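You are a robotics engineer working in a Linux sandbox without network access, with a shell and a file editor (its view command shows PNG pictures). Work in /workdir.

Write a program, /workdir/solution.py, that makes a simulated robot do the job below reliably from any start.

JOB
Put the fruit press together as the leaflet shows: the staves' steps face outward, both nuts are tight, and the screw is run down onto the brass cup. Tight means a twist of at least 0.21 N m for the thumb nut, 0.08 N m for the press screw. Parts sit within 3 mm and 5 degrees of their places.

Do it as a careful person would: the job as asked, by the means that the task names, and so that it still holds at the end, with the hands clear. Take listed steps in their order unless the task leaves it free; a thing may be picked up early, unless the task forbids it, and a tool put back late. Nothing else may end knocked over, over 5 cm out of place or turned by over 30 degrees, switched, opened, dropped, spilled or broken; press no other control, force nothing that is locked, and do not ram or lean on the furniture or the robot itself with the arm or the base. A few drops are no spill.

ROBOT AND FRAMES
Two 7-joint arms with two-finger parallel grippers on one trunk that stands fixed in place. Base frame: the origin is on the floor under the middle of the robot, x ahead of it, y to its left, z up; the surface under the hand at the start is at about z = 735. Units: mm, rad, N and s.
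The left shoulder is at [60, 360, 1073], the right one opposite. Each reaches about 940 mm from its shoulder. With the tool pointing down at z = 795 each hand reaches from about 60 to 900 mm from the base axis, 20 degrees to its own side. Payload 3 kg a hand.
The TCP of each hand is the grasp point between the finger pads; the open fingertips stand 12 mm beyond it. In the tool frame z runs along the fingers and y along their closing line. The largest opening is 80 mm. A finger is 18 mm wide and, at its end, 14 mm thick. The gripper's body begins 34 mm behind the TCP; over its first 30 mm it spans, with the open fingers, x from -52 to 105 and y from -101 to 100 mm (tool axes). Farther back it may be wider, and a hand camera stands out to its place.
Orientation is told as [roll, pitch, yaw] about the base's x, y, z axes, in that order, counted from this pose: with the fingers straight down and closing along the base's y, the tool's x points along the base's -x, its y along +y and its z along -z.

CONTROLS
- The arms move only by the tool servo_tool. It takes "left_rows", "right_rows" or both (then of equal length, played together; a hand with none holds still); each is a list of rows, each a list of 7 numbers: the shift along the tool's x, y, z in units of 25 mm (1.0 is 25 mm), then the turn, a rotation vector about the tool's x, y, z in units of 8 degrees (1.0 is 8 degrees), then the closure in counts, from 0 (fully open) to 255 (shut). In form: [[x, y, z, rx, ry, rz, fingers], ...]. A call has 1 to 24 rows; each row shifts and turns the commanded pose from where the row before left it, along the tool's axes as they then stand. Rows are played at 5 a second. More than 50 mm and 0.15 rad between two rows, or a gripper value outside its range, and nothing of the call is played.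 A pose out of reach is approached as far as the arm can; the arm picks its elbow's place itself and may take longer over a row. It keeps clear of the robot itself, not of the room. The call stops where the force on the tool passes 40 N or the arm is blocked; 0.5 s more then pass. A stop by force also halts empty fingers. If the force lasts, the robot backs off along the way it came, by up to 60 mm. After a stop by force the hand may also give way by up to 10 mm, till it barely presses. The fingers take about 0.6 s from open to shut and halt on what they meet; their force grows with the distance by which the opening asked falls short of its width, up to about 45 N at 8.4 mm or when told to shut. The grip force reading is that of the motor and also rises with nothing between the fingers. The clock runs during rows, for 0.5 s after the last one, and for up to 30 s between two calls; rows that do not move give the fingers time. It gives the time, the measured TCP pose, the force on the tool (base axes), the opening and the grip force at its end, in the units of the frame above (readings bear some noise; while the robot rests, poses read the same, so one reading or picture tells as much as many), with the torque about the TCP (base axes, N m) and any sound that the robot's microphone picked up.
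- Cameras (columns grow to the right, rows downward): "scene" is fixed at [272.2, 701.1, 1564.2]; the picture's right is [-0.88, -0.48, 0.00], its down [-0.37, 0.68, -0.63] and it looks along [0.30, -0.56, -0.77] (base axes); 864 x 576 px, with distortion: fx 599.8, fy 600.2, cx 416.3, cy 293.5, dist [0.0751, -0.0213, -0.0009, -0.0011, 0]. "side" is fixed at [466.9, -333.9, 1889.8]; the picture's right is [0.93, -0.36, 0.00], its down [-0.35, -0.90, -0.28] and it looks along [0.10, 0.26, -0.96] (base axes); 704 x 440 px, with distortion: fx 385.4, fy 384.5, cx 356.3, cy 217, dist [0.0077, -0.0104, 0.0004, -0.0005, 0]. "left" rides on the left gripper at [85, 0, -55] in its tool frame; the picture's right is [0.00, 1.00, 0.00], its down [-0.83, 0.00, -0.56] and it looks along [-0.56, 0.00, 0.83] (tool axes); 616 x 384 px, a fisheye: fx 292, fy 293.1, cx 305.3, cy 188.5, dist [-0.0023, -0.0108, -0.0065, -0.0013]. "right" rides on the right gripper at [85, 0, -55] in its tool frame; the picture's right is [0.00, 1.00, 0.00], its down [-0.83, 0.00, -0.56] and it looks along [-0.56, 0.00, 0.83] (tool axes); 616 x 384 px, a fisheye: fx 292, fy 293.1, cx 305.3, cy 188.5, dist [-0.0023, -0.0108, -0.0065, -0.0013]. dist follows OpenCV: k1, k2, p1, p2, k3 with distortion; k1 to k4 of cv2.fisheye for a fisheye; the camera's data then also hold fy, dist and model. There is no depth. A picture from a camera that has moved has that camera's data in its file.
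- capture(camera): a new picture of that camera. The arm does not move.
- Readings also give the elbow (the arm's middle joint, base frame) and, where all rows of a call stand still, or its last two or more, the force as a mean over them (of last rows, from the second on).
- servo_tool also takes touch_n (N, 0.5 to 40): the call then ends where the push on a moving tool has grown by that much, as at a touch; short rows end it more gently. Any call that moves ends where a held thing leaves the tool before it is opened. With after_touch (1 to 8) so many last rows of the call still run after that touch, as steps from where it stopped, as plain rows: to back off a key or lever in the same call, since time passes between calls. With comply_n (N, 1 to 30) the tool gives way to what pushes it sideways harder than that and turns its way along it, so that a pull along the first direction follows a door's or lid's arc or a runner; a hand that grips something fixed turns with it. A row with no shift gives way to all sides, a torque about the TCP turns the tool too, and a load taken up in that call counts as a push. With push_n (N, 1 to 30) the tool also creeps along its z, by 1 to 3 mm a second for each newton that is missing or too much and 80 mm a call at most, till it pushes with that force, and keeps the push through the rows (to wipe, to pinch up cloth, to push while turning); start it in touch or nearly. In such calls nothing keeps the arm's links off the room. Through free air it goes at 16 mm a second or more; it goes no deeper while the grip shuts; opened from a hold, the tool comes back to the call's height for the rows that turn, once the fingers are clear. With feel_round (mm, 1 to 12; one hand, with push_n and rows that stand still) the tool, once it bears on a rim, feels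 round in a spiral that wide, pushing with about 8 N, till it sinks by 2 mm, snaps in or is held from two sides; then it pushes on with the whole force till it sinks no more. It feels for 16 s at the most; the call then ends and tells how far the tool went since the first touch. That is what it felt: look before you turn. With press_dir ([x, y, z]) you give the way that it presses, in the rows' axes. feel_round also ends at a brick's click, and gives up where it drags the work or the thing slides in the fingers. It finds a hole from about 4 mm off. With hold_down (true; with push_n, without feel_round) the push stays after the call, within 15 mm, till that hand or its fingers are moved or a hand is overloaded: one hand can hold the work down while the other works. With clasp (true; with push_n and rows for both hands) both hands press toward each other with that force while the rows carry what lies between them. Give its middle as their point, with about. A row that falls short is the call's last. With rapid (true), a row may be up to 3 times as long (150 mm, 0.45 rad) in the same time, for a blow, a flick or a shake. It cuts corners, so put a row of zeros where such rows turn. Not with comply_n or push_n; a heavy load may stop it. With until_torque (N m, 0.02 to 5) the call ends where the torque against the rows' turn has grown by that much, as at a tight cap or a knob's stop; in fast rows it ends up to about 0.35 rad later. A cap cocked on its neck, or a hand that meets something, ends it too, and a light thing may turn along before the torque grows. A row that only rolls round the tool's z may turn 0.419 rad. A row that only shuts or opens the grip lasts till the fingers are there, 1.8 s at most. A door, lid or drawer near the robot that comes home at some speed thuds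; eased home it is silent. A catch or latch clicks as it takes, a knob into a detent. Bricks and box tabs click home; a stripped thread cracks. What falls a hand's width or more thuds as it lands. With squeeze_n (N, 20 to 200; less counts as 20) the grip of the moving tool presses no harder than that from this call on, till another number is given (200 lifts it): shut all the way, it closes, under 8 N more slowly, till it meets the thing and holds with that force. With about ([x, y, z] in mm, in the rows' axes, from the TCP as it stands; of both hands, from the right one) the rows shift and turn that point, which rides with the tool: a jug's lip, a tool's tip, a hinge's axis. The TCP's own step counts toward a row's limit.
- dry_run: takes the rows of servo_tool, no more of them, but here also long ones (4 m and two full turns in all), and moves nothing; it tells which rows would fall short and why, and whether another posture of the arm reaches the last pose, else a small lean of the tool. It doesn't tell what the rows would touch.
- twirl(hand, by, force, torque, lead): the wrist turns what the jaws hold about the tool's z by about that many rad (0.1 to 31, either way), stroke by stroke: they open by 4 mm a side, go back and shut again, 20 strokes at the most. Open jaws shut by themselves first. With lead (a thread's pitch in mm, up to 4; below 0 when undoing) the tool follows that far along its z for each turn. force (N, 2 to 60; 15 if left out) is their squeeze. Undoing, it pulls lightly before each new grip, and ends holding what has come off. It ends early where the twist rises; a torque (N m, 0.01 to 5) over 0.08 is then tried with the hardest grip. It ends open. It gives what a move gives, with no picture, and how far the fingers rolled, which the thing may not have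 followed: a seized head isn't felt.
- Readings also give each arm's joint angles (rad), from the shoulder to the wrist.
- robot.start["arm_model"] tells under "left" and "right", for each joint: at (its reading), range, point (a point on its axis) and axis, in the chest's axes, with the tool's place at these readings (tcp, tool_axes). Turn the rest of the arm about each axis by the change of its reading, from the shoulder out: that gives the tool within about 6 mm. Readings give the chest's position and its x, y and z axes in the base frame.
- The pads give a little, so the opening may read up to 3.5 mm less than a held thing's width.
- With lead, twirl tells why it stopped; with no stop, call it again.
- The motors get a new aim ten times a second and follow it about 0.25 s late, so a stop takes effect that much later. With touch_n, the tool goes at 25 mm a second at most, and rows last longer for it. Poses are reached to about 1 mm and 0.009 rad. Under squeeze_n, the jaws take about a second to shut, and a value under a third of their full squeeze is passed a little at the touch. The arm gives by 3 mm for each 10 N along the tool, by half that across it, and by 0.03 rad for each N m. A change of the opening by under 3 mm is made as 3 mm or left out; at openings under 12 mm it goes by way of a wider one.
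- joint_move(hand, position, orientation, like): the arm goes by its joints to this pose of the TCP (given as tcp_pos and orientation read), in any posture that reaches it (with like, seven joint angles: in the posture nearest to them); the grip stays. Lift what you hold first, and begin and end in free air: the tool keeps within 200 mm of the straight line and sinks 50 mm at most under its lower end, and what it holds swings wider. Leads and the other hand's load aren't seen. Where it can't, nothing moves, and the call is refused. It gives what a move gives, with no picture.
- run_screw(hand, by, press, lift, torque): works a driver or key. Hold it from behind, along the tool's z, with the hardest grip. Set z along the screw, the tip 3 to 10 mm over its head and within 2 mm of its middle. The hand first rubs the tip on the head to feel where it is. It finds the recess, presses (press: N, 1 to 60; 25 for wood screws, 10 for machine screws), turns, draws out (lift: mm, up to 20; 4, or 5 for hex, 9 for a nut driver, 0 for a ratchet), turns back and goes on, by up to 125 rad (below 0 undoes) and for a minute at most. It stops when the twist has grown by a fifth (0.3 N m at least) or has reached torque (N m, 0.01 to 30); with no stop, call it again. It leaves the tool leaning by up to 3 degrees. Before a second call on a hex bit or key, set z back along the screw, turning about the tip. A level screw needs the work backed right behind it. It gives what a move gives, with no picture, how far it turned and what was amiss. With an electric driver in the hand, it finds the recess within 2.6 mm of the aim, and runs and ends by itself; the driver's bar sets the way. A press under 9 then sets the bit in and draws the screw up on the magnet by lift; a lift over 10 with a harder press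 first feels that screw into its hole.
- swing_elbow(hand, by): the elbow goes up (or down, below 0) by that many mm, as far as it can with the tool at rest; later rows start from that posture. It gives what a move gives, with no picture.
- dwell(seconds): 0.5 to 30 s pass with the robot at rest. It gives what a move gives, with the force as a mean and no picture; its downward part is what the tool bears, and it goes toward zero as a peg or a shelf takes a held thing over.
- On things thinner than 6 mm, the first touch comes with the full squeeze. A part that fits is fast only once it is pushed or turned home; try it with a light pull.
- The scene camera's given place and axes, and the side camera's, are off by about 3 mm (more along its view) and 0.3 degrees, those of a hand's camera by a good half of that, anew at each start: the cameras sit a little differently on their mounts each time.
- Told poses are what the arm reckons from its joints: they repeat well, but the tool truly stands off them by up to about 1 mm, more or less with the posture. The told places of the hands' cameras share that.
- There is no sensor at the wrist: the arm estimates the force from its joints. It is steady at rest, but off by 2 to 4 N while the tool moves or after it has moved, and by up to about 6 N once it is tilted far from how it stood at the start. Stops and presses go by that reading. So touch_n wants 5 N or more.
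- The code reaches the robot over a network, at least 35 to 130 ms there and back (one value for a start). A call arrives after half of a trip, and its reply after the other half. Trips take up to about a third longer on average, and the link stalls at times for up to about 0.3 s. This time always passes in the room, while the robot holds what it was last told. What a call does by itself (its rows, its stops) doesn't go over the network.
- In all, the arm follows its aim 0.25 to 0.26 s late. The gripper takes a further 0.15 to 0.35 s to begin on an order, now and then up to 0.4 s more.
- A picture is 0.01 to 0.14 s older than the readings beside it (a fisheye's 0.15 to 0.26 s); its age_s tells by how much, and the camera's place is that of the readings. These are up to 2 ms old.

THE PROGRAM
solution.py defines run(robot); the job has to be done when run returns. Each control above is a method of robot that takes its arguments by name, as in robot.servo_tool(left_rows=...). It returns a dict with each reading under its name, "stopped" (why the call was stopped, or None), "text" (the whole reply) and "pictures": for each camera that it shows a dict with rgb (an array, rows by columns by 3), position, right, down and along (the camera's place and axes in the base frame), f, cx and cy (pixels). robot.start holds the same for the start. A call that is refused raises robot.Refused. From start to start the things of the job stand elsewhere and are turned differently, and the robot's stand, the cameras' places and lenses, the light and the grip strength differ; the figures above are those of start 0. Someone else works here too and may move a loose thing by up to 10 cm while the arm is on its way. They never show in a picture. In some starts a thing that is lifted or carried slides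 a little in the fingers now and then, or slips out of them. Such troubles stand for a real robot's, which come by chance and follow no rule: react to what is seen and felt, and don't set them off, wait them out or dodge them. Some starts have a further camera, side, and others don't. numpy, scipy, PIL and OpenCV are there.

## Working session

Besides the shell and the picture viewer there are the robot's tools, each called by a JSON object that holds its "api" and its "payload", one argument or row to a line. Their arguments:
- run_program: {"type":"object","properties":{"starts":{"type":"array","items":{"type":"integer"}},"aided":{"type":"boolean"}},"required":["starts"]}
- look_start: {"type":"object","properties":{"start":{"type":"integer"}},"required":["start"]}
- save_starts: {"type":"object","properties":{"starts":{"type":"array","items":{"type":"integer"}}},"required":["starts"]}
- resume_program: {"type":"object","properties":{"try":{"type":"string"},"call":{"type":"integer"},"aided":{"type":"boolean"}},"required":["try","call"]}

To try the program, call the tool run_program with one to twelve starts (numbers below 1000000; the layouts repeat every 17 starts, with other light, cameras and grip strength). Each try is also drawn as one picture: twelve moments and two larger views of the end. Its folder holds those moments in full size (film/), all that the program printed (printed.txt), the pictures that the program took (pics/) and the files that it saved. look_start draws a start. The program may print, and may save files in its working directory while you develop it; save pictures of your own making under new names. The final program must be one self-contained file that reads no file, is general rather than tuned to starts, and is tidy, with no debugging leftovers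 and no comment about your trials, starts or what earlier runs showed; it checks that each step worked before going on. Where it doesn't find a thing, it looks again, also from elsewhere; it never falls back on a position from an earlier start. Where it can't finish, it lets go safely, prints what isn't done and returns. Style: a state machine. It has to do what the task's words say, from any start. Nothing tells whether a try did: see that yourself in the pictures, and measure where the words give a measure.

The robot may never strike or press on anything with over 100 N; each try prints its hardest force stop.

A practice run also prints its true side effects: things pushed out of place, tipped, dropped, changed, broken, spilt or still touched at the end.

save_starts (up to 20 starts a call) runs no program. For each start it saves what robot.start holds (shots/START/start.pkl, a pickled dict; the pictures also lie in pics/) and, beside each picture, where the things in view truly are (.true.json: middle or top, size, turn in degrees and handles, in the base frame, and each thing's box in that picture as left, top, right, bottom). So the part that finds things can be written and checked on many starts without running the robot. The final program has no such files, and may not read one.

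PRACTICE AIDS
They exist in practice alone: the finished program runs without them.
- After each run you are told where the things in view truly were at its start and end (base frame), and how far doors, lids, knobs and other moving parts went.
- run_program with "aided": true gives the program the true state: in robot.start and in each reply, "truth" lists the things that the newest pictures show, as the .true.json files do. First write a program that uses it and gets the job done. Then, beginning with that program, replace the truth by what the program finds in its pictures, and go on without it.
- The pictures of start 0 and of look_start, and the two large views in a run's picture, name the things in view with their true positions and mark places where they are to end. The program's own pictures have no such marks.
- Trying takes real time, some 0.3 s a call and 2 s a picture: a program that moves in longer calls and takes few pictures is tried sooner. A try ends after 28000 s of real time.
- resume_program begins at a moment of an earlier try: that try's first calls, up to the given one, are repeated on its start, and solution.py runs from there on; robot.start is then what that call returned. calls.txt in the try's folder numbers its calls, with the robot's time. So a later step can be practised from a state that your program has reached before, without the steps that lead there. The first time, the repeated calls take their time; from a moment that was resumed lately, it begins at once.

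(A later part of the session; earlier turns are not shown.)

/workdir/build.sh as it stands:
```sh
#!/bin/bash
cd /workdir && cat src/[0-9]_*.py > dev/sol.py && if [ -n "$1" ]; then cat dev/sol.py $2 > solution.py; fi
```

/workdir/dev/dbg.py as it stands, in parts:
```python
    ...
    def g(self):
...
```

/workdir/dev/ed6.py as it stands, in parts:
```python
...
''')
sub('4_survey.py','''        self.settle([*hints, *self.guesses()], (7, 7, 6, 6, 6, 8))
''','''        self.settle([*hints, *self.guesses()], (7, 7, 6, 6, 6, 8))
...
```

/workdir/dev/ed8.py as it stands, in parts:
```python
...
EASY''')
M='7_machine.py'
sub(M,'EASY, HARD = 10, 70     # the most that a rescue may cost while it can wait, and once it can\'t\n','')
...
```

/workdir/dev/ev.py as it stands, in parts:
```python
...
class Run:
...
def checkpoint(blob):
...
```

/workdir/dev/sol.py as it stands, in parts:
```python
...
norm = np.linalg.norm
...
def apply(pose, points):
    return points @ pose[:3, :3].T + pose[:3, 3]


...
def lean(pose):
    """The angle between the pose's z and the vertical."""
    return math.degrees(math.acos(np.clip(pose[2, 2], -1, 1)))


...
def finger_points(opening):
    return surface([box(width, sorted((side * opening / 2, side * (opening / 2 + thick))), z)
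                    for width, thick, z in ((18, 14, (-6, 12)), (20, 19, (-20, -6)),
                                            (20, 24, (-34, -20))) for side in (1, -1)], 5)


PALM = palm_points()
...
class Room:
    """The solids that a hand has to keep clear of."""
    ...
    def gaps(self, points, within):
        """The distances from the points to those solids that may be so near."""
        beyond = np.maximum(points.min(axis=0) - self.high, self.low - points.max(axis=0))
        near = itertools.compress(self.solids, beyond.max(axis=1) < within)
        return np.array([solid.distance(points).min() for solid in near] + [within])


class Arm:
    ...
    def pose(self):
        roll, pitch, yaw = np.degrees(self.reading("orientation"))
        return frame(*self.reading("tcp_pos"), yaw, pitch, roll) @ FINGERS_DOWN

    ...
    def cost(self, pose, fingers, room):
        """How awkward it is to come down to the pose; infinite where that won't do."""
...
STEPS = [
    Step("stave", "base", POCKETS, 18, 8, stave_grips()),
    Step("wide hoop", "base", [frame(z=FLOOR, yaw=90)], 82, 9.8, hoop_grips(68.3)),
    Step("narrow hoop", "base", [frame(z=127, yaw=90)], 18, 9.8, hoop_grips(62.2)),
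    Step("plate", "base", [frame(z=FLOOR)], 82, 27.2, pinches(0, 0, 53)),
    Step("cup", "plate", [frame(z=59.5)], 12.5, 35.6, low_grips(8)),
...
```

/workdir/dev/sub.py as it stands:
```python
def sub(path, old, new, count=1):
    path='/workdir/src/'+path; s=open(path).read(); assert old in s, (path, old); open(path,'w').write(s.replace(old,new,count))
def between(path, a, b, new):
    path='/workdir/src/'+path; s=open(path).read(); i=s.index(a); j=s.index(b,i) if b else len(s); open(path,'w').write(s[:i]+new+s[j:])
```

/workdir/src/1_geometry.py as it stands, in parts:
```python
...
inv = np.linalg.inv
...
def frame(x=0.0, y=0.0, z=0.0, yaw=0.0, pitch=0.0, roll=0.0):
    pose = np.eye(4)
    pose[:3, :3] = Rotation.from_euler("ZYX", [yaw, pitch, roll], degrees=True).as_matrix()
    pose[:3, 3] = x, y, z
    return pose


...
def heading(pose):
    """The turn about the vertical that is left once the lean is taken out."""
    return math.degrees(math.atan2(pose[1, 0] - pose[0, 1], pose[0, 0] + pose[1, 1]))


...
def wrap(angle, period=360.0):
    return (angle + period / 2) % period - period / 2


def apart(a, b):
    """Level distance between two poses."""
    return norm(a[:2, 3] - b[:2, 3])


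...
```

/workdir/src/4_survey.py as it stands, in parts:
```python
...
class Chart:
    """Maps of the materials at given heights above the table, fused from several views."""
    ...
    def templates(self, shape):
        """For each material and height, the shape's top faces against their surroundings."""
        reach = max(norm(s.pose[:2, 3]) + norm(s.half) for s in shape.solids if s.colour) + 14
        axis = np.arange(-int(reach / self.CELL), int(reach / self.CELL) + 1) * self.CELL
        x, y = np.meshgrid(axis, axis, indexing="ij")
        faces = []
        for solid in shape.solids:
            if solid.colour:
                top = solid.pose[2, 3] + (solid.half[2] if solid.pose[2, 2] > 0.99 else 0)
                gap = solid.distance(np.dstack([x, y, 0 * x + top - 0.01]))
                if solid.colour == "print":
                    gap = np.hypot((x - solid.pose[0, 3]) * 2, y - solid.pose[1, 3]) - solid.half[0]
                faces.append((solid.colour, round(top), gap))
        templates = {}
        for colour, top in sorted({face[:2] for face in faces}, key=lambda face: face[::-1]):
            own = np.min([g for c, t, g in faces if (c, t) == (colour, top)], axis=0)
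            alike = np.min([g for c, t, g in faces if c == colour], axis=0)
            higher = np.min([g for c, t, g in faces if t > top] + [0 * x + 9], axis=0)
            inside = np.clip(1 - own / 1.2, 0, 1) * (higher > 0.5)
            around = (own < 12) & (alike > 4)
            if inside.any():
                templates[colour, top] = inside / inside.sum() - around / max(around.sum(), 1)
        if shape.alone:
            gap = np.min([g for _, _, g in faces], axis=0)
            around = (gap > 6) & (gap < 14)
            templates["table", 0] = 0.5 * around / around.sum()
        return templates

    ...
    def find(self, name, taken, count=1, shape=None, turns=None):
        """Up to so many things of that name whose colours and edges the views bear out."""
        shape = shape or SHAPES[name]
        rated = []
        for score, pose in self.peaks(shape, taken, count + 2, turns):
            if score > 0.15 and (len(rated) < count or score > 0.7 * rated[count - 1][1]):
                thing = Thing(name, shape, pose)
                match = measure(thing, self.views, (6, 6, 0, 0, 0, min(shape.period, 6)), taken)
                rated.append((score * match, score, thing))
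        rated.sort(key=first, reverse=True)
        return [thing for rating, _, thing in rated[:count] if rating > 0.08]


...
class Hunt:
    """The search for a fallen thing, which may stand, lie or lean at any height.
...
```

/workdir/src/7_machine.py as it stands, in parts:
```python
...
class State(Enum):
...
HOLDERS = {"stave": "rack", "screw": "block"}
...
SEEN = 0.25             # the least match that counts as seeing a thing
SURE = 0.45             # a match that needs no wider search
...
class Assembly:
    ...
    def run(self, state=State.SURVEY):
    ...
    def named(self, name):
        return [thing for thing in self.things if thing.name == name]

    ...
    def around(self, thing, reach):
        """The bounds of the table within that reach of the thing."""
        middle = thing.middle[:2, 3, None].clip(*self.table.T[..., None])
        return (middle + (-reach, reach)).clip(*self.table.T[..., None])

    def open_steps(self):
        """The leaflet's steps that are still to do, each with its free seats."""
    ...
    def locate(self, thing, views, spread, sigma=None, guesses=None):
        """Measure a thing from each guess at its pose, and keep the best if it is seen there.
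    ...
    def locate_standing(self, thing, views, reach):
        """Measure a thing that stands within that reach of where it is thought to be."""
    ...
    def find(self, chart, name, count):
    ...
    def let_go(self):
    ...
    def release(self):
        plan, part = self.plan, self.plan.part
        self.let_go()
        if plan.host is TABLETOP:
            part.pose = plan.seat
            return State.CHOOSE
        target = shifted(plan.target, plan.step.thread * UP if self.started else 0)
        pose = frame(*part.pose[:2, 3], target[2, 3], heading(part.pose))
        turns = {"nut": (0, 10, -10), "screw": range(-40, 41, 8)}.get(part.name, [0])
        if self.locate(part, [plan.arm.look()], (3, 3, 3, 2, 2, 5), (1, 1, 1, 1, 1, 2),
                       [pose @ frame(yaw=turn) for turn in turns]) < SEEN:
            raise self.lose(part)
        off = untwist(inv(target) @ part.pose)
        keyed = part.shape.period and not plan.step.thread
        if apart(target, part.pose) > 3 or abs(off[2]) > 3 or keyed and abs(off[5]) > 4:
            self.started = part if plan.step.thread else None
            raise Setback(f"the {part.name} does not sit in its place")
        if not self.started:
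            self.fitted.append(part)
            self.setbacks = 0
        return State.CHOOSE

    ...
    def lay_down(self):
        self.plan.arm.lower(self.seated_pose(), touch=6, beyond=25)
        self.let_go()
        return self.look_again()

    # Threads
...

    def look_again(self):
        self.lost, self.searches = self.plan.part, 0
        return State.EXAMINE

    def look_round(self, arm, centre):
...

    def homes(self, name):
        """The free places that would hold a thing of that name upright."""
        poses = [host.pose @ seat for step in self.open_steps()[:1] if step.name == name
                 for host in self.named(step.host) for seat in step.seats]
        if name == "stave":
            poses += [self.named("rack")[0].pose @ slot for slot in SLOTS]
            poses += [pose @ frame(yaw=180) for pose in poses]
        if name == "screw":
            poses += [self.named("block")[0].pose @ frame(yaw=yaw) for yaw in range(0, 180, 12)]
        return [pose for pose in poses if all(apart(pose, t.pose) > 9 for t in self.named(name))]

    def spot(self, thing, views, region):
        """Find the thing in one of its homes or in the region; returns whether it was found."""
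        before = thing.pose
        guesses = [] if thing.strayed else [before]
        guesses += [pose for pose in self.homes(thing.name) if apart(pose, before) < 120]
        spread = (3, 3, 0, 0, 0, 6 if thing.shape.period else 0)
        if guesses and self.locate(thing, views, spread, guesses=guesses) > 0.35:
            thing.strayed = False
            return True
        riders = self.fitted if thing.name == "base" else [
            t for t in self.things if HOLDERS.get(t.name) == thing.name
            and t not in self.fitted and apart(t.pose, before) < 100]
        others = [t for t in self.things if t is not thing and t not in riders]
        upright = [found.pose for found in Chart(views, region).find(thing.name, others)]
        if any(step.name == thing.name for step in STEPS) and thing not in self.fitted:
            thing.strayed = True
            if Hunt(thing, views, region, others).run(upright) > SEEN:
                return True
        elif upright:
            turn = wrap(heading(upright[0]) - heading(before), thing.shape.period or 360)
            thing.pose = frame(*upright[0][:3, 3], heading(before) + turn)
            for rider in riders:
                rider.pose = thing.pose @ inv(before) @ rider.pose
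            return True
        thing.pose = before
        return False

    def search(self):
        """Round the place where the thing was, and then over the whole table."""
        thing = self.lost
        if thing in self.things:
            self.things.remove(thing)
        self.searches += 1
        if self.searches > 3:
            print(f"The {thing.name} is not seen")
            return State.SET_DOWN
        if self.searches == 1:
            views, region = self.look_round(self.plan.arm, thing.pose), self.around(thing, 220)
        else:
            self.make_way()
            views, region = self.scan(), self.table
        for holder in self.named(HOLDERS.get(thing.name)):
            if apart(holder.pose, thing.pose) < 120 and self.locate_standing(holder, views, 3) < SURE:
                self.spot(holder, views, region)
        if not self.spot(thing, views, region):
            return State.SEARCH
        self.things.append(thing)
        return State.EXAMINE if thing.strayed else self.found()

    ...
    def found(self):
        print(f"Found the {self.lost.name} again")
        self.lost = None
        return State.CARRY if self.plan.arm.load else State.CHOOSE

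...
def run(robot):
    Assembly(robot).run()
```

```bash
cd /workdir; cat src/5_arms.py
```

```text
# ---------------------------------------------------------------- the arms

LINK_RADIUS = 48.0
FITTINGS = [box((-52, -30), 32, (-82, -46)), box((28, 90), 24, (-98, -68)),
            box(36, 24, (-28, 5), at=CAMERA)]
EASY_POSTURE = np.array([-0.5, -0.4, 0, 2.4, 0, 1.1])       # fingers down, elbow up
LEVEL_POSTURE = np.array([0.5, -0.1, 0.3, 2.4, 1.8, 1.2])   # fingers toward the other arm


def palm_points():
    """Points on the gripper's body and on what stands out from it, in the tool frame."""
    body = surface([box(40, 204, (-110, -34))], 8)
    body[:, 0] *= np.interp(body[:, 2], (-76, -36), (1.55, 1))
    return np.vstack([body, surface(FITTINGS, 8), surface([box(56, (-92, -44), (-150, -110))], 14)])


def hand_shape(opening):
    """The whole hand, with room beside its fingers and round its camera."""
    fingers = [box(34, sorted((side * opening / 2, side * (opening / 2 + 24))), (-34, 12))
               for side in (1, -1)]
    return Shape([*fingers, box(46, 204, (-50, -34)), box(62, 204, (-110, -50)), *FITTINGS,
                  box((40, 135), 80, (-135, -42)), rod(LINK_RADIUS, (-260, -110))])


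def finger_points(opening):
    return surface([box(width, sorted((side * opening / 2, side * (opening / 2 + thick))), z)
                    for width, thick, z in ((18, 14, (-6, 12)), (20, 19, (-20, -6)),
                                            (20, 24, (-34, -20))) for side in (1, -1)], 5)


PALM = palm_points()


def stance(pose, near):
    """A tool pose as its place, its heading (counted from near that one) and its lean."""
    yaw = near + wrap(heading(pose @ FINGERS_DOWN) - near)
    return np.r_[pose[:3, 3], yaw, untwist(frame(yaw=-yaw) @ pose @ FINGERS_DOWN)[3:5]]


def pose_of(stance):
    return frame(*stance[:4]) @ twist([0, 0, 0, *stance[4:], 0]) @ FINGERS_DOWN


def between(start, end, step=45.0, turn=7.2):
    """The stances after the start up to the end, at most so many mm and degrees apart."""
    count = max(1, norm((end - start)[:3]) / step, norm((end - start)[3:]) / turn)
    return np.linspace(start, end, math.ceil(count) + 1)[1:]


def straight(start, end, step=45.0):
    """The poses on the shortest way from one pose to another."""
    start = stance(start, 0)
    return [pose_of(s) for s in between(start, stance(end, start[3]), step)]


class Setback(Exception):
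    """A step did not work."""


class Room:
    """The solids that a hand has to keep clear of."""

    def __init__(self, things):
        self.solids = [solid for thing in things for solid in thing.solids()]
        middles = np.array([s.pose[:3, 3] for s in self.solids]).reshape(-1, 3)
        halves = np.array([np.abs(s.pose[:3, :3]) @ s.half for s in self.solids]).reshape(-1, 3)
        self.low, self.high = middles - halves, middles + halves

    def free(self, pose):
        """How much room a hand would have at a part whose middle is there."""
        return self.gaps(pose[None, :3, 3] + 45 * UP, 130).min()

    def depths(self, points):
        """How deep each point lies within the solids; below 0 outside them."""
        depth = np.full(points.shape[:-1], -10.0)
        for solid, low, high in zip(self.solids, self.low - 10, self.high + 10):
            near = ((points > low) & (points < high)).all(axis=-1)
            depth[near] = np.maximum(depth[near], -solid.distance(points[near]))
        return depth

    def gaps(self, points, within):
        """The distances from the points to those solids that may be so near."""
        beyond = np.maximum(points.min(axis=0) - self.high, self.low - points.max(axis=0))
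        near = itertools.compress(self.solids, beyond.max(axis=1) < within)
        return np.array([solid.distance(points).min() for solid in near] + [within])


class Arm:
    """One arm: its readings, its camera, what it can reach and how it gets there."""
    MARGIN = 18.0       # kept from all things on the way
    CRUISE = 80.0       # and from the table

    def __init__(self, robot, side, readings):
        self.robot, self.side, self.readings = robot, side, readings
        self.sign = 1 if side == "left" else -1
        self.shoulder = (np.array(robot.start["chest position"])
                         + robot.start["arm_model"][side]["point"][0])
        self.rest = hand_frame(400, 560 * self.sign, 1130)
        self.mount = Mount(CAMERA)
        self.closure = 0
        self.load = None        # what it holds, as a thing in the tool frame

    def reading(self, name):
        return self.readings[f"{self.side}_{name}"]

    @property
    def pose(self):
        roll, pitch, yaw = np.degrees(self.reading("orientation"))
        return frame(*self.reading("tcp_pos"), yaw, pitch, roll) @ FINGERS_DOWN

    @property
    def opening(self):
        return self.reading("gripper_width")

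    @opening.setter
    def opening(self, width):
        """Takes effect with the next rows."""
        self.closure = int(np.clip(round(255 * (1 - width / 80)), 0, 255))

    def look(self):
        picture = self.robot.capture(camera=self.side)["pictures"][self.side]
        return View(picture, self.pose, self.mount, self.opening, self.load)

    # What it can reach

    def easy_yaw(self, pose):
        """The heading at which the wrist is midway between its stops."""
        x, y, _ = pose[:3, 3] - self.shoulder
        return math.degrees(math.atan2(y, x)) - 45 * self.sign

    @property
    def wound(self):
        """How far the wrist stands turned from its middle."""
        return self.sign * (math.degrees(self.reading("joint angles")[6]) + 45)

    def links(self, pose):
        """Middles of the links behind the hand; the wrist's centre comes last."""
        along = pose[:3, 2]
        flange = pose[:3, 3] - 207 * along
        across = np.cross(along, self.shoulder - flange)
        across /= norm(across)
        wrist = flange + 88 * np.cross(across, along)
        return np.array([flange, flange + 35 * along, flange + 65 * along,
                         wrist - 50 * across, wrist + 50 * across, wrist])

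    def strain(self, pose):
        """How near the pose is to the arm's limits; infinite beyond them."""
        links = self.links(pose) - self.shoulder
        near, far = norm(links[0, :2]), norm(links[-1])
        wound = abs(wrap(heading(pose @ FINGERS_DOWN) - self.easy_yaw(pose)))
        if near < 245 or far > 715 or wound > 164 + (715 - far) / 2:
            return math.inf
        return (max(0, 285 - near) / 20 + (max(0, far - 650) / 30) ** 2
                + (max(0, wound - 120) / 35) ** 2 + far / 1000 + wound / 200)

    def cost(self, pose, fingers, room):
        """How awkward it is to come down to the pose; infinite where that won't do."""
        strain = max(self.strain(pose), self.strain(shifted(pose, 110 * UP)))
        if strain == math.inf:
            return strain
        for points, radius, easy in ((apply(pose, fingers), 0, 6), (apply(pose, PALM), 0, 15),
                                     (self.links(pose), LINK_RADIUS, 25)):
            gaps = room.gaps(points, easy + radius) - radius
            if gaps.min() < -1 or points[:, 2].min() - radius < TABLE + 0.5:
                return math.inf
            strain += easy / 4 * np.maximum((easy + 1.5) / (gaps + 1.5) - 1, 0).sum()
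        return strain

    def above(self, pose, room, points=None, floor=MARGIN):
        """The lowest pose straight over the given one that has the margin all round."""
        points = self.outline() if points is None else points
        pose = shifted(pose, max(0, TABLE + floor - apply(pose, points)[:, 2].min()) * UP)
        while True:
            gap = min(room.gaps(apply(pose, points), self.MARGIN).min(),
                      room.gaps(self.links(pose), self.MARGIN + LINK_RADIUS).min() - LINK_RADIUS)
            if gap >= self.MARGIN - 0.01:
                return pose
            pose = shifted(pose, max(self.MARGIN - gap, 6) * UP)

    def outline(self):
        """Points on the hand and on what it holds."""
        opening = max(self.opening, 80 * (1 - self.closure / 255))
        load = [surface(self.load.solids(), 12)] if self.load else []
        return np.vstack([PALM[::2], finger_points(opening)[::3], *load])

    # How it gets there

    def ends(self, goal):
        """The stances here and at the goal, with headings that keep the wrist off its stops."""
        return (stance(self.pose, self.easy_yaw(self.pose) + self.wound),
                stance(goal, self.easy_yaw(goal) + np.clip(self.wound, -8, 8)))

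    def route(self, goal, room):
        """Poses up from here, along the lowest arch over all in the way, and down to the goal."""
        start, end = self.ends(goal)
        track = np.vstack([start, between(start, end, 25, 10)])
        points = self.outline()
        floor = self.CRUISE if apart(self.pose, goal) > 30 else self.MARGIN
        heights = np.array([self.above(pose_of(s), room, points, floor)[2, 3] for s in track])
        needed = np.pad(np.where(heights > track[:, 2] + 0.01, heights, 0), 1)
        track[:, 2] = heights = np.max([needed[:-2], heights, needed[2:]], axis=0)
        corners = [0]
        while corners[-1] < len(track) - 1:
            rise = heights[corners[-1] + 1:] - heights[corners[-1]]
            slopes = rise / np.arange(1, len(rise) + 1)
            corners.append(corners[-1] + 1 + np.flatnonzero(slopes > slopes.max() - 0.01)[-1])
        stops = [start, *track[corners], end]
        return [pose_of(s) for a, b in zip(stops, stops[1:]) if norm(b - a) > 0.01
                for s in [*between(a, b), b]] + [goal]

    def rows(self, poses):
        steps = [untwist(inv(a) @ b) for a, b in zip([self.pose] + poses, poses)]
        return [(step / (25, 25, 25, 8, 8, 8)).round(5).tolist() + [self.closure] for step in steps]

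    def can_carry(self, pick, put):
        """Whether the arm, from its present posture, would get to the one pose and the other."""
        here, end = self.ends(put)
        low, lift = stance(pick, here[3]), np.r_[100 * UP, 0, 0, 0]
        stops = [here, low, low + lift, end + lift, end]
        poses = [pose_of(s) for a, b in zip(stops, stops[1:]) for s in between(a, b, 150, 25)]
        reply = self.robot.dry_run(**{f"{self.side}_rows": self.rows(poses)})
        return f"{self.side} hand would fall short" not in reply

    def call(self, control, **arguments):
        """Run one of the robot's controls; returns whether it ended early."""
        reply = getattr(self.robot, control)(**arguments)
        self.readings.update(reply)
        return bool(reply["stopped"]) or "out of reach" in reply["text"]

    def play(self, poses, **options):
        rows = self.rows(poses)
        return any(self.call("servo_tool", **{f"{self.side}_rows": rows[i:i + 24]}, **options)
                   for i in range(0, len(rows), 24))

    def move(self, goal, step=45.0, **options):
        """Go straight to the goal and come to rest; returns whether it ended early."""
        return self.play(straight(self.pose, goal, step) + [goal], **options)

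    def travel(self, goal, room):
        for _ in range(2):
            if not self.play(self.route(goal, room)):
                return
            self.check_load()
        raise Setback(f"the {self.side} arm was stopped on its way")

    def swing(self, goal):
        """Go by the joints, high above the table, to a pose that may lean toward the other arm."""
        turn = goal @ FINGERS_DOWN
        posture = EASY_POSTURE + (LEVEL_POSTURE - EASY_POSTURE) * lean(turn) / 90
        wrist = wrap(self.sign * (heading(turn) - self.easy_yaw(goal)) - 0.85 * lean(turn)) - 45
        yaw, pitch, roll = Rotation.from_matrix(turn[:3, :3]).as_euler("ZYX").tolist()
        self.call("joint_move", hand=self.side, position=goal[:3, 3].tolist(),
                  orientation=[roll, pitch, yaw], like=[*posture.tolist(), math.radians(wrist)])
        self.check_load()

    @property
    def splayed(self):
        """Whether the elbow has swung out."""
        return abs(self.reading("joint angles")[2]) > 0.5

    def park(self, room):
        """Go high and aside, with the elbow up."""
        if apart(self.pose, self.rest) > 20:
            self.travel(self.rest, room)
        if self.splayed:
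            self.swing(self.rest)

    def lower(self, goal, touch, beyond=0.0):
        """Go down to the goal, or so far beyond, till the tool bears on something.

        Returns how high above the goal it is left.
        """
        end = shifted(goal, -beyond * UP)
        for _ in range(4):
            over = at_height(goal, self.pose[2, 3])
            poses = straight(self.pose, over, 5) + straight(over, end, 3 if beyond else 5) + [end]
            stopped = self.play(poses, touch_n=touch)
            self.check_load()
            left = self.pose[2, 3] - goal[2, 3]
            if not stopped or left < 1.5 or over[2, 3] - self.pose[2, 3] < 1.5:
                break
        return left

    def grip(self, width):
        self.opening = width
        self.play([self.pose])

    def press(self, poses, force, **options):
        """Play the poses while pushing straight down."""
        down = (-UP @ self.pose[:3, :3]).round(4).tolist()
        return self.play(poses, push_n=force, press_dir=down, **options)

    def rolls(self, angle, step):
        """The poses that turn the tool clockwise about its own axis."""
        count = math.ceil(abs(angle) / step)
        return [self.pose @ frame(yaw=angle * (k + 1) / count) for k in range(count)]

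    def feel_twist(self, angle):
        """Turn a little and come to rest; returns the twist against it, in N m."""
        poses = self.rolls(angle, angle)
        self.play(poses * 2)
        return self.reading("ft_torque")[2]

    def check_load(self):
        if self.load and self.opening < 3:
            raise Setback(f"the {self.load.name} has slipped out of the fingers")


def meeting(giver, other):
    """Where the giver goes so that it and a hand at that pose in its frame lean in alike."""
    turn, _ = Rotation.align_vectors([(0, -giver.sign, 0), -UP, (-1, 0, 0.4)],
                                     [UP - other[:3, 2], UP + other[:3, 2], (1, 0, 0)], (10, 1, 0.1))
    return frame(500, 0, 1120) @ twist([0, 0, 0, *turn.as_rotvec(True)]) @ frame(*-other[:3, 3] / 2)


def move_together(arms, goals):
    """Both hands go to their goals at once, high above the table."""
    rows = [arm.rows([pose_of(s) for s in between(*arm.ends(goal))])
            for arm, goal in zip(arms, goals)]
    count = max(map(len, rows)) + 2
    rows = [own + [[0] * 6 + [arm.closure]] * (count - len(own)) for arm, own in zip(arms, rows)]
    for i in range(0, count, 24):
        if arms[0].call("servo_tool", **{f"{arm.side}_rows": own[i:i + 24]
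                                         for arm, own in zip(arms, rows)}):
            break
```

```bash
cd /workdir/dev; cat > ed10.py <<'E'
from sub import *
sub('4_survey.py','''            around = (gap > 6) & (gap < 14)
            templates["table", 0] = 0.5 * around / around.sum()
''','''            inside, around = gap < 1, (gap > 6) & (gap < 14)
            templates["table", 0] = 0.5 * (around / around.sum() - inside / inside.sum())
''')
sub('4_survey.py','if score > 0.15 and','if score > 0.12 and')
sub('4_survey.py','if rating > 0.08]','if rating > 0.07]')
between('7_machine.py','    def homes(self, name):','    def search(self):','''    def homes(self, name):
        """The free places that would hold a thing of that name upright, or nearly so."""
        poses = [host.pose @ seat for step in self.open_steps()[:1] if step.name == name
                 for host in self.named(step.host) for seat in step.seats]
        if name == "stave":
            poses += [self.named("rack")[0].pose @ slot @ frame(pitch=pitch)
                      for slot in SLOTS for pitch in (0, 8, -8)]
            poses += [pose @ frame(yaw=180) for pose in poses]
        if name == "screw":
            poses += [self.named("block")[0].pose @ frame(yaw=yaw) for yaw in range(0, 180, 12)]
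        return [pose for pose in poses if all(apart(pose, t.pose) > 9 for t in self.named(name))]

    def riders(self, thing):
        """The parts that move with the thing, each with its pose in the thing's frame."""
        parts = self.fitted if thing.name == "base" else [
            part for part in self.things if HOLDERS.get(part.name) == thing.name
            and part not in self.fitted and not part.strayed and apart(part.pose, thing.pose) < 100]
        return {part: inv(thing.pose) @ part.pose for part in parts}

    def spot(self, thing, views, region):
        """Find the thing in one of its homes or in the region; returns whether it was found."""
        before, riders = thing.pose, self.riders(thing)
        guesses = [] if thing.strayed else [before]
        guesses += [pose for pose in self.homes(thing.name) if apart(pose, before) < 120]
        spread = (3, 3, 0, 0, 0, 6 if thing.shape.period else 0)
        if guesses and self.locate(thing, views, spread, guesses=guesses) > 0.35:
            thing.strayed = False
        else:
            others = [other for other in self.things if other is not thing and other not in riders]
            upright = [found.pose for found in Chart(views, region).find(thing.name, others)]
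            if any(step.name == thing.name for step in STEPS) and thing not in self.fitted:
                thing.strayed = True
                seen = Hunt(thing, views, region, others).run(upright) > SEEN
            elif seen := bool(upright):
                turn = wrap(heading(upright[0]) - heading(before), thing.shape.period or 360)
                thing.pose = frame(*upright[0][:3, 3], heading(before) + turn)
            if not seen:
                thing.pose = before
                return False
        for rider, place in riders.items():
            rider.pose = thing.pose @ place
        return True

''')
sub('7_machine.py','''            if apart(holder.pose, thing.pose) < 120 and self.locate_standing(holder, views, 3) < SURE:
''','''            if apart(holder.pose, thing.pose) < 120:
''')
sub('7_machine.py','''        self.let_go()
        if self.lost:
            return State.SEARCH
        return self.look_again() if plan.part.strayed and not self.started else State.CHOOSE
''','''        self.let_go()
        if self.lost:
            return State.SEARCH
        if self.started:
            return State.CHOOSE
        if plan.part.strayed:
            return self.look_again(State.EXAMINE)
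        return State.CHOOSE if self.setbacks % 3 else self.look_again(State.SEARCH)
''')
sub('7_machine.py','''    def look_again(self):
        self.lost, self.searches = self.plan.part, 0
        return State.EXAMINE
''','''    def look_again(self, state):
        self.lost, self.searches = self.plan.part, 0
        return state
''')
sub('7_machine.py','''        return self.look_again()
''','''        return self.look_again(State.EXAMINE)
''')
E
python3 ed10.py; cd ..; ./build.sh; sed -n 150,263p src/1_geometry.py; tail -30 runs/029_start2/log.txt | grep -v "^  #" | cut -c1-200; cat runs/029_start2/printed.txt
```

```text
        if self.round:
            rims = [circle(r, h) for r in (x, self.bore) if r for h in (-z, z)]
            ex, ey, _ = apply(inv(self.pose), eye)
            if math.hypot(ex, ey) > x:
                spread = math.acos(x / math.hypot(ex, ey))
                for angle in math.atan2(ey, ex) + np.array([-spread, spread]):
                    foot = x * math.cos(angle), x * math.sin(angle)
                    rims.append(line((*foot, -z), (*foot, z)))
            return move_edges(self.pose, np.vstack(rims))
        corners = list(itertools.product((-x, x), (-y, y), (-z, z)))
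        return move_edges(self.pose, np.vstack([
            line(a, b) for a, b in itertools.combinations(corners, 2)
            if np.count_nonzero(np.subtract(a, b)) == 1]))


def box(x, y, z, colour="", at=np.eye(4), sharp=True):
    """A box between the pairs of bounds; a single number stands for a centred size."""
    bounds = np.array([(-v / 2, v / 2) if np.isscalar(v) else v for v in (x, y, z)], float)
    return Solid(at @ frame(*bounds.mean(axis=1)), np.ptp(bounds, axis=1) / 2, colour, sharp=sharp)


def rod(radius, z, colour="", at=np.eye(4), bore=0.0, sharp=True):
    half = np.array([radius, radius, abs(z[1] - z[0]) / 2])
    return Solid(at @ frame(z=(z[0] + z[1]) / 2), half, colour, True, bore, sharp)


def surface(solids, pitch):
    """Points all over the solids, about so far apart."""
    points = []
    for solid in solids:
        axes = (np.linspace(-h, h, math.ceil(2 * h / pitch) + 1) for h in solid.half)
        grid = np.stack(np.meshgrid(*axes), axis=-1).reshape(-1, 3)
        grid = grid[(np.abs(grid) > solid.half - 1e-6).any(axis=1)]
        if solid.round:
            radius = norm(grid[:, :2], axis=1, keepdims=True) + 1e-9
            grid[:, :2] *= np.clip(radius, solid.bore, solid.half[0]) / radius
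        points.append(apply(solid.pose, grid))
    return np.vstack(points)


# An edge sample is a point, a direction and a sign: +1 where the picture is
# brighter on the edge's left, -1 on its right, 0 where that is not known.

def line(a, b, sign=0, pitch=2.5):
    a, b = np.array(a, float), np.array(b, float)
    length = norm(b - a)
    count = int(np.clip(length / pitch, 2, 24))
    trim = min(0.3, 1.8 / length)
    along = np.linspace(trim, 1 - trim, count)[:, None]
    return np.hstack([a + along * (b - a), np.tile([*(b - a) / length, sign], (count, 1))])


def outline(corners, sign=0, pitch=2.5):
    return np.vstack([line(a, b, sign, pitch) for a, b in zip(corners, corners[1:])])


def circle(radius, z, sign=0):
    angle = np.linspace(0, 2 * math.pi, int(np.clip(radius * 2.5, 16, 72)), endpoint=False)
    c, s, one = np.cos(angle), np.sin(angle), np.ones_like(angle)
    return np.stack([radius * c, radius * s, z * one, -s, c, 0 * one, sign * one], axis=1)


def move_edges(pose, edges):
    return np.hstack([apply(pose, edges[:, :3]), edges[:, 3:6] @ pose[:3, :3].T, edges[:, 6:]])


@dataclass
class Shape:
    """Solids and further edges, about an origin under the middle."""
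    solids: list
    marks: np.ndarray = field(default_factory=lambda: np.zeros((0, 7)))
    period: float = 360.0       # the turn that leaves it alike; 0 for a round thing
    alone: bool = False         # whether bare table is to be seen all round it

    @property
    def middle(self):
        corners = surface(self.solids, 100)
        return (corners.min(axis=0) + corners.max(axis=0)) / 2

    def moved(self, pose):
        return Shape([solid.moved(pose) for solid in self.solids], move_edges(pose, self.marks))


@dataclass(eq=False)
class Thing:
    """A shape at a pose: in the base frame, or in the tool's while it is held."""
    name: str
    shape: Shape
    pose: np.ndarray
    held: bool = False
    strayed: bool = False       # whether it has fallen, and so may lie any way up

    def solids(self):
        return [solid.moved(self.pose) for solid in self.shape.solids]

    @property
    def middle(self):
        return frame(*apply(self.pose, self.shape.middle))

    def rested(self):
        """Its pose if it were tipped to lie flat on the table."""
        axis = self.pose[:3, np.argmax(np.abs(self.pose[2, :3]))]
        tip, _ = Rotation.align_vectors([UP], [axis * np.sign(axis[2])])
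        pose = self.middle @ twist([0, 0, 0, *tip.as_rotvec(True)]) @ inv(self.middle) @ self.pose
        return shifted(pose, (TABLE - apply(pose, surface(self.shape.solids, 8))[:, 2].min()) * UP)

    def level_off(self):
        """Take it to stand squarely on the table if it nearly does."""
        if self.name.endswith("hoop") and lean(self.pose) > 90:
            self.pose = self.pose @ frame(z=2 * self.shape.middle[2], roll=180)
        if lean(self.pose) < 6 and abs(self.pose[2, 3] - TABLE) < 4:
            self.pose, self.strayed = self.rested(), False


    @221 stave(held) m0.76 [0.6 -0.1 0.2 -0.3 -0.5 -0.2] -> [0.6 -0.1 0.2 -0.3 -0.5 -0.2]
    @221 base m0.81 [-0.3 0.1 -0.0 0.0 0.0 -0.1] -> [666.3 -65.1 735.1 -10.1]
INSERT after #221 cpu 156
  !!! the stave did not go in
RECOVER after #225 cpu 156
CARRY after #225 cpu 156
ALIGN after #227 cpu 156
    @230 stave(held) m0.73 [-0.6 0.0 -1.6 -0.2 1.7 0.2] -> [0.0 -0.0 -1.4 -0.6 1.2 0.0]
    @230 base m0.80 [-0.2 -0.0 0.1 0.0 0.0 -0.1] -> [666.1 -65.1 735.2 -10.2]
INSERT after #230 cpu 156
RELEASE after #232 cpu 156
    @235 stave m0.72 [-0.5 -0.0 -0.0 0.1 -0.1 0.0] -> [690.3 -115.4 779.9 -64.3]
CHOOSE after #235 cpu 157
GIVE_UP after #235 cpu 172
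CARRY: the stave has slipped out of the fingers
Found the stave again
CARRY: the stave has slipped out of the fingers
Found the stave again
CARRY: the stave has slipped out of the fingers
Found the stave again
INSERT: the stave did not go in
No hand can bring the stave to its place
Not done: stave, wide hoop, narrow hoop, plate, cup, beam, nut, screw
time 576.8 cpu 172
```

```bash
cd /workdir/dev; cat > w4.py <<'E'
from ev import *
R=Run('029_start2')
n,name,blob=[c for c in R.D['checks'] if c[1]=='CHOOSE'][-1]
A=checkpoint(blob)
base,=A.named('base')
for t in A.named('stave'):
    r=inv(base.pose)@t.pose
    print(t in A.fitted,t.strayed,'r %.0f ang %.0f z %.0f'%(norm(r[:2,3]),np.degrees(np.arctan2(r[1,3],r[0,3])),r[2,3]),'head %.0f lean %.0f'%(heading(r),lean(r)))
step=A.open_steps()[0]
parts=[p for p in A.named('stave') if p not in A.fitted]
fingers=finger_points(step.opening)
for part in parts:
    room=Room([t for t in A.things if t is not part])
    for arm in A.arms:
        print(arm.side,np.array([arm.cost(part.pose@g.approach,fingers,room) for g in step.grips]).round(0))
        print('  fingers',np.array([room.gaps(apply(part.pose@g.approach,fingers),6).min() for g in step.grips]).round(0))
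        print('  palm',np.array([room.gaps(apply(part.pose@g.approach,PALM),16).min() for g in step.grips]).round(0))
E
python3 w4.py
```

```text
True False r 55 ang 126 z 45 head 125 lean 0
True False r 56 ang 90 z 45 head 90 lean 0
False True r 90 ang 116 z 44 head -135 lean 0
True False r 56 ang 163 z 45 head 162 lean 0
True False r 56 ang -91 z 45 head -90 lean 0
False True r 94 ang 134 z 44 head -133 lean 0
True False r 56 ang -126 z 46 head -126 lean 0
True False r 56 ang 54 z 45 head 55 lean 0
True False r 56 ang -163 z 45 head -162 lean 1
True False r 56 ang -54 z 45 head -54 lean 0
left [inf inf inf inf inf inf inf inf inf inf inf inf inf inf inf inf inf inf inf inf inf inf inf inf inf inf inf inf inf inf inf inf inf inf inf inf]
  fingers [-4. -4. -4. -4. -4. -4. -4. -4. -4. -4. -4. -4. -4. -4. -4. -4. -4. -4. -4. -4. -4. -4. -4. -4. -4. -4. -4. -4. -4. -4. -4. -4. -4. -4. -4. -4.]
  palm [-2. -2. -2. -2.  7. -2. -2. -2.  1. -2. 10. -2. -2. -2. -2. -2.  3. -2. -2. -2. -2.  7. -2. 14. -2.  1. -2. 10. -2. 16. -2. -2. -2.  3. -2. 11.]
right [inf inf inf inf inf inf inf inf inf inf inf inf inf inf inf inf inf inf inf inf inf inf inf inf inf inf inf inf inf inf inf inf inf inf inf inf]
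  fingers [-4. -4. -4. -4. -4. -4. -4. -4. -4. -4. -4. -4. -4. -4. -4. -4. -4. -4. -4. -4. -4. -4. -4. -4. -4. -4. -4. -4. -4. -4. -4. -4. -4. -4. -4. -4.]
  palm [-2. -2. -2. -2.  7. -2. -2. -2.  1. -2. 10. -2. -2. -2. -2. -2.  3. -2. -2. -2. -2.  7. -2. 14. -2.  1. -2. 10. -2. 16. -2. -2. -2.  3. -2. 11.]
left [inf inf inf inf inf inf inf inf inf inf inf inf inf inf inf inf inf inf inf inf inf inf inf inf inf inf inf inf inf inf inf inf inf inf inf inf]
  fingers [-4. -4. -4. -4. -4. -4. -4. -4. -4. -4. -4. -4. -4. -4. -4. -4. -4. -4. -4. -4. -4. -4. -4. -4. -4. -4. -4. -4. -4. -4. -4. -4. -4. -4. -4. -4.]
  palm [-1. -1.  4. -2. 13. -2. -1. -1.  7. -2. 16. -2. -1. -0.  1. -1. 10. -2. -1.  4. -1. 13. -2. 16. -1.  7. -1. 16. -2. 16. -1.  1. -0. 10. -1. 16.]
right [inf inf inf inf inf inf inf inf inf inf inf inf inf inf inf inf inf inf inf inf inf inf inf inf inf inf inf inf inf inf inf inf inf inf inf inf]
  fingers [-4. -4. -4. -4. -4. -4. -4. -4. -4. -4. -4. -4. -4. -4. -4. -4. -4. -4. -4. -4. -4. -4. -4. -4. -4. -4. -4. -4. -4. -4. -4. -4. -4. -4. -4. -4.]
  palm [-1. -1.  4. -2. 13. -2. -1. -1.  7. -2. 16. -2. -1. -0.  1. -1. 10. -2. -1.  4. -1. 13. -2. 16. -1.  7. -1. 16. -2. 16. -1.  1. -0. 10. -1. 16.]
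```

```bash
cd /workdir; ./build.sh 1 dev/dbg.py; python3 -c "import ast;ast.parse(open('solution.py').read())"; cp -r src dev/src_030
```

```text
(no output)
```

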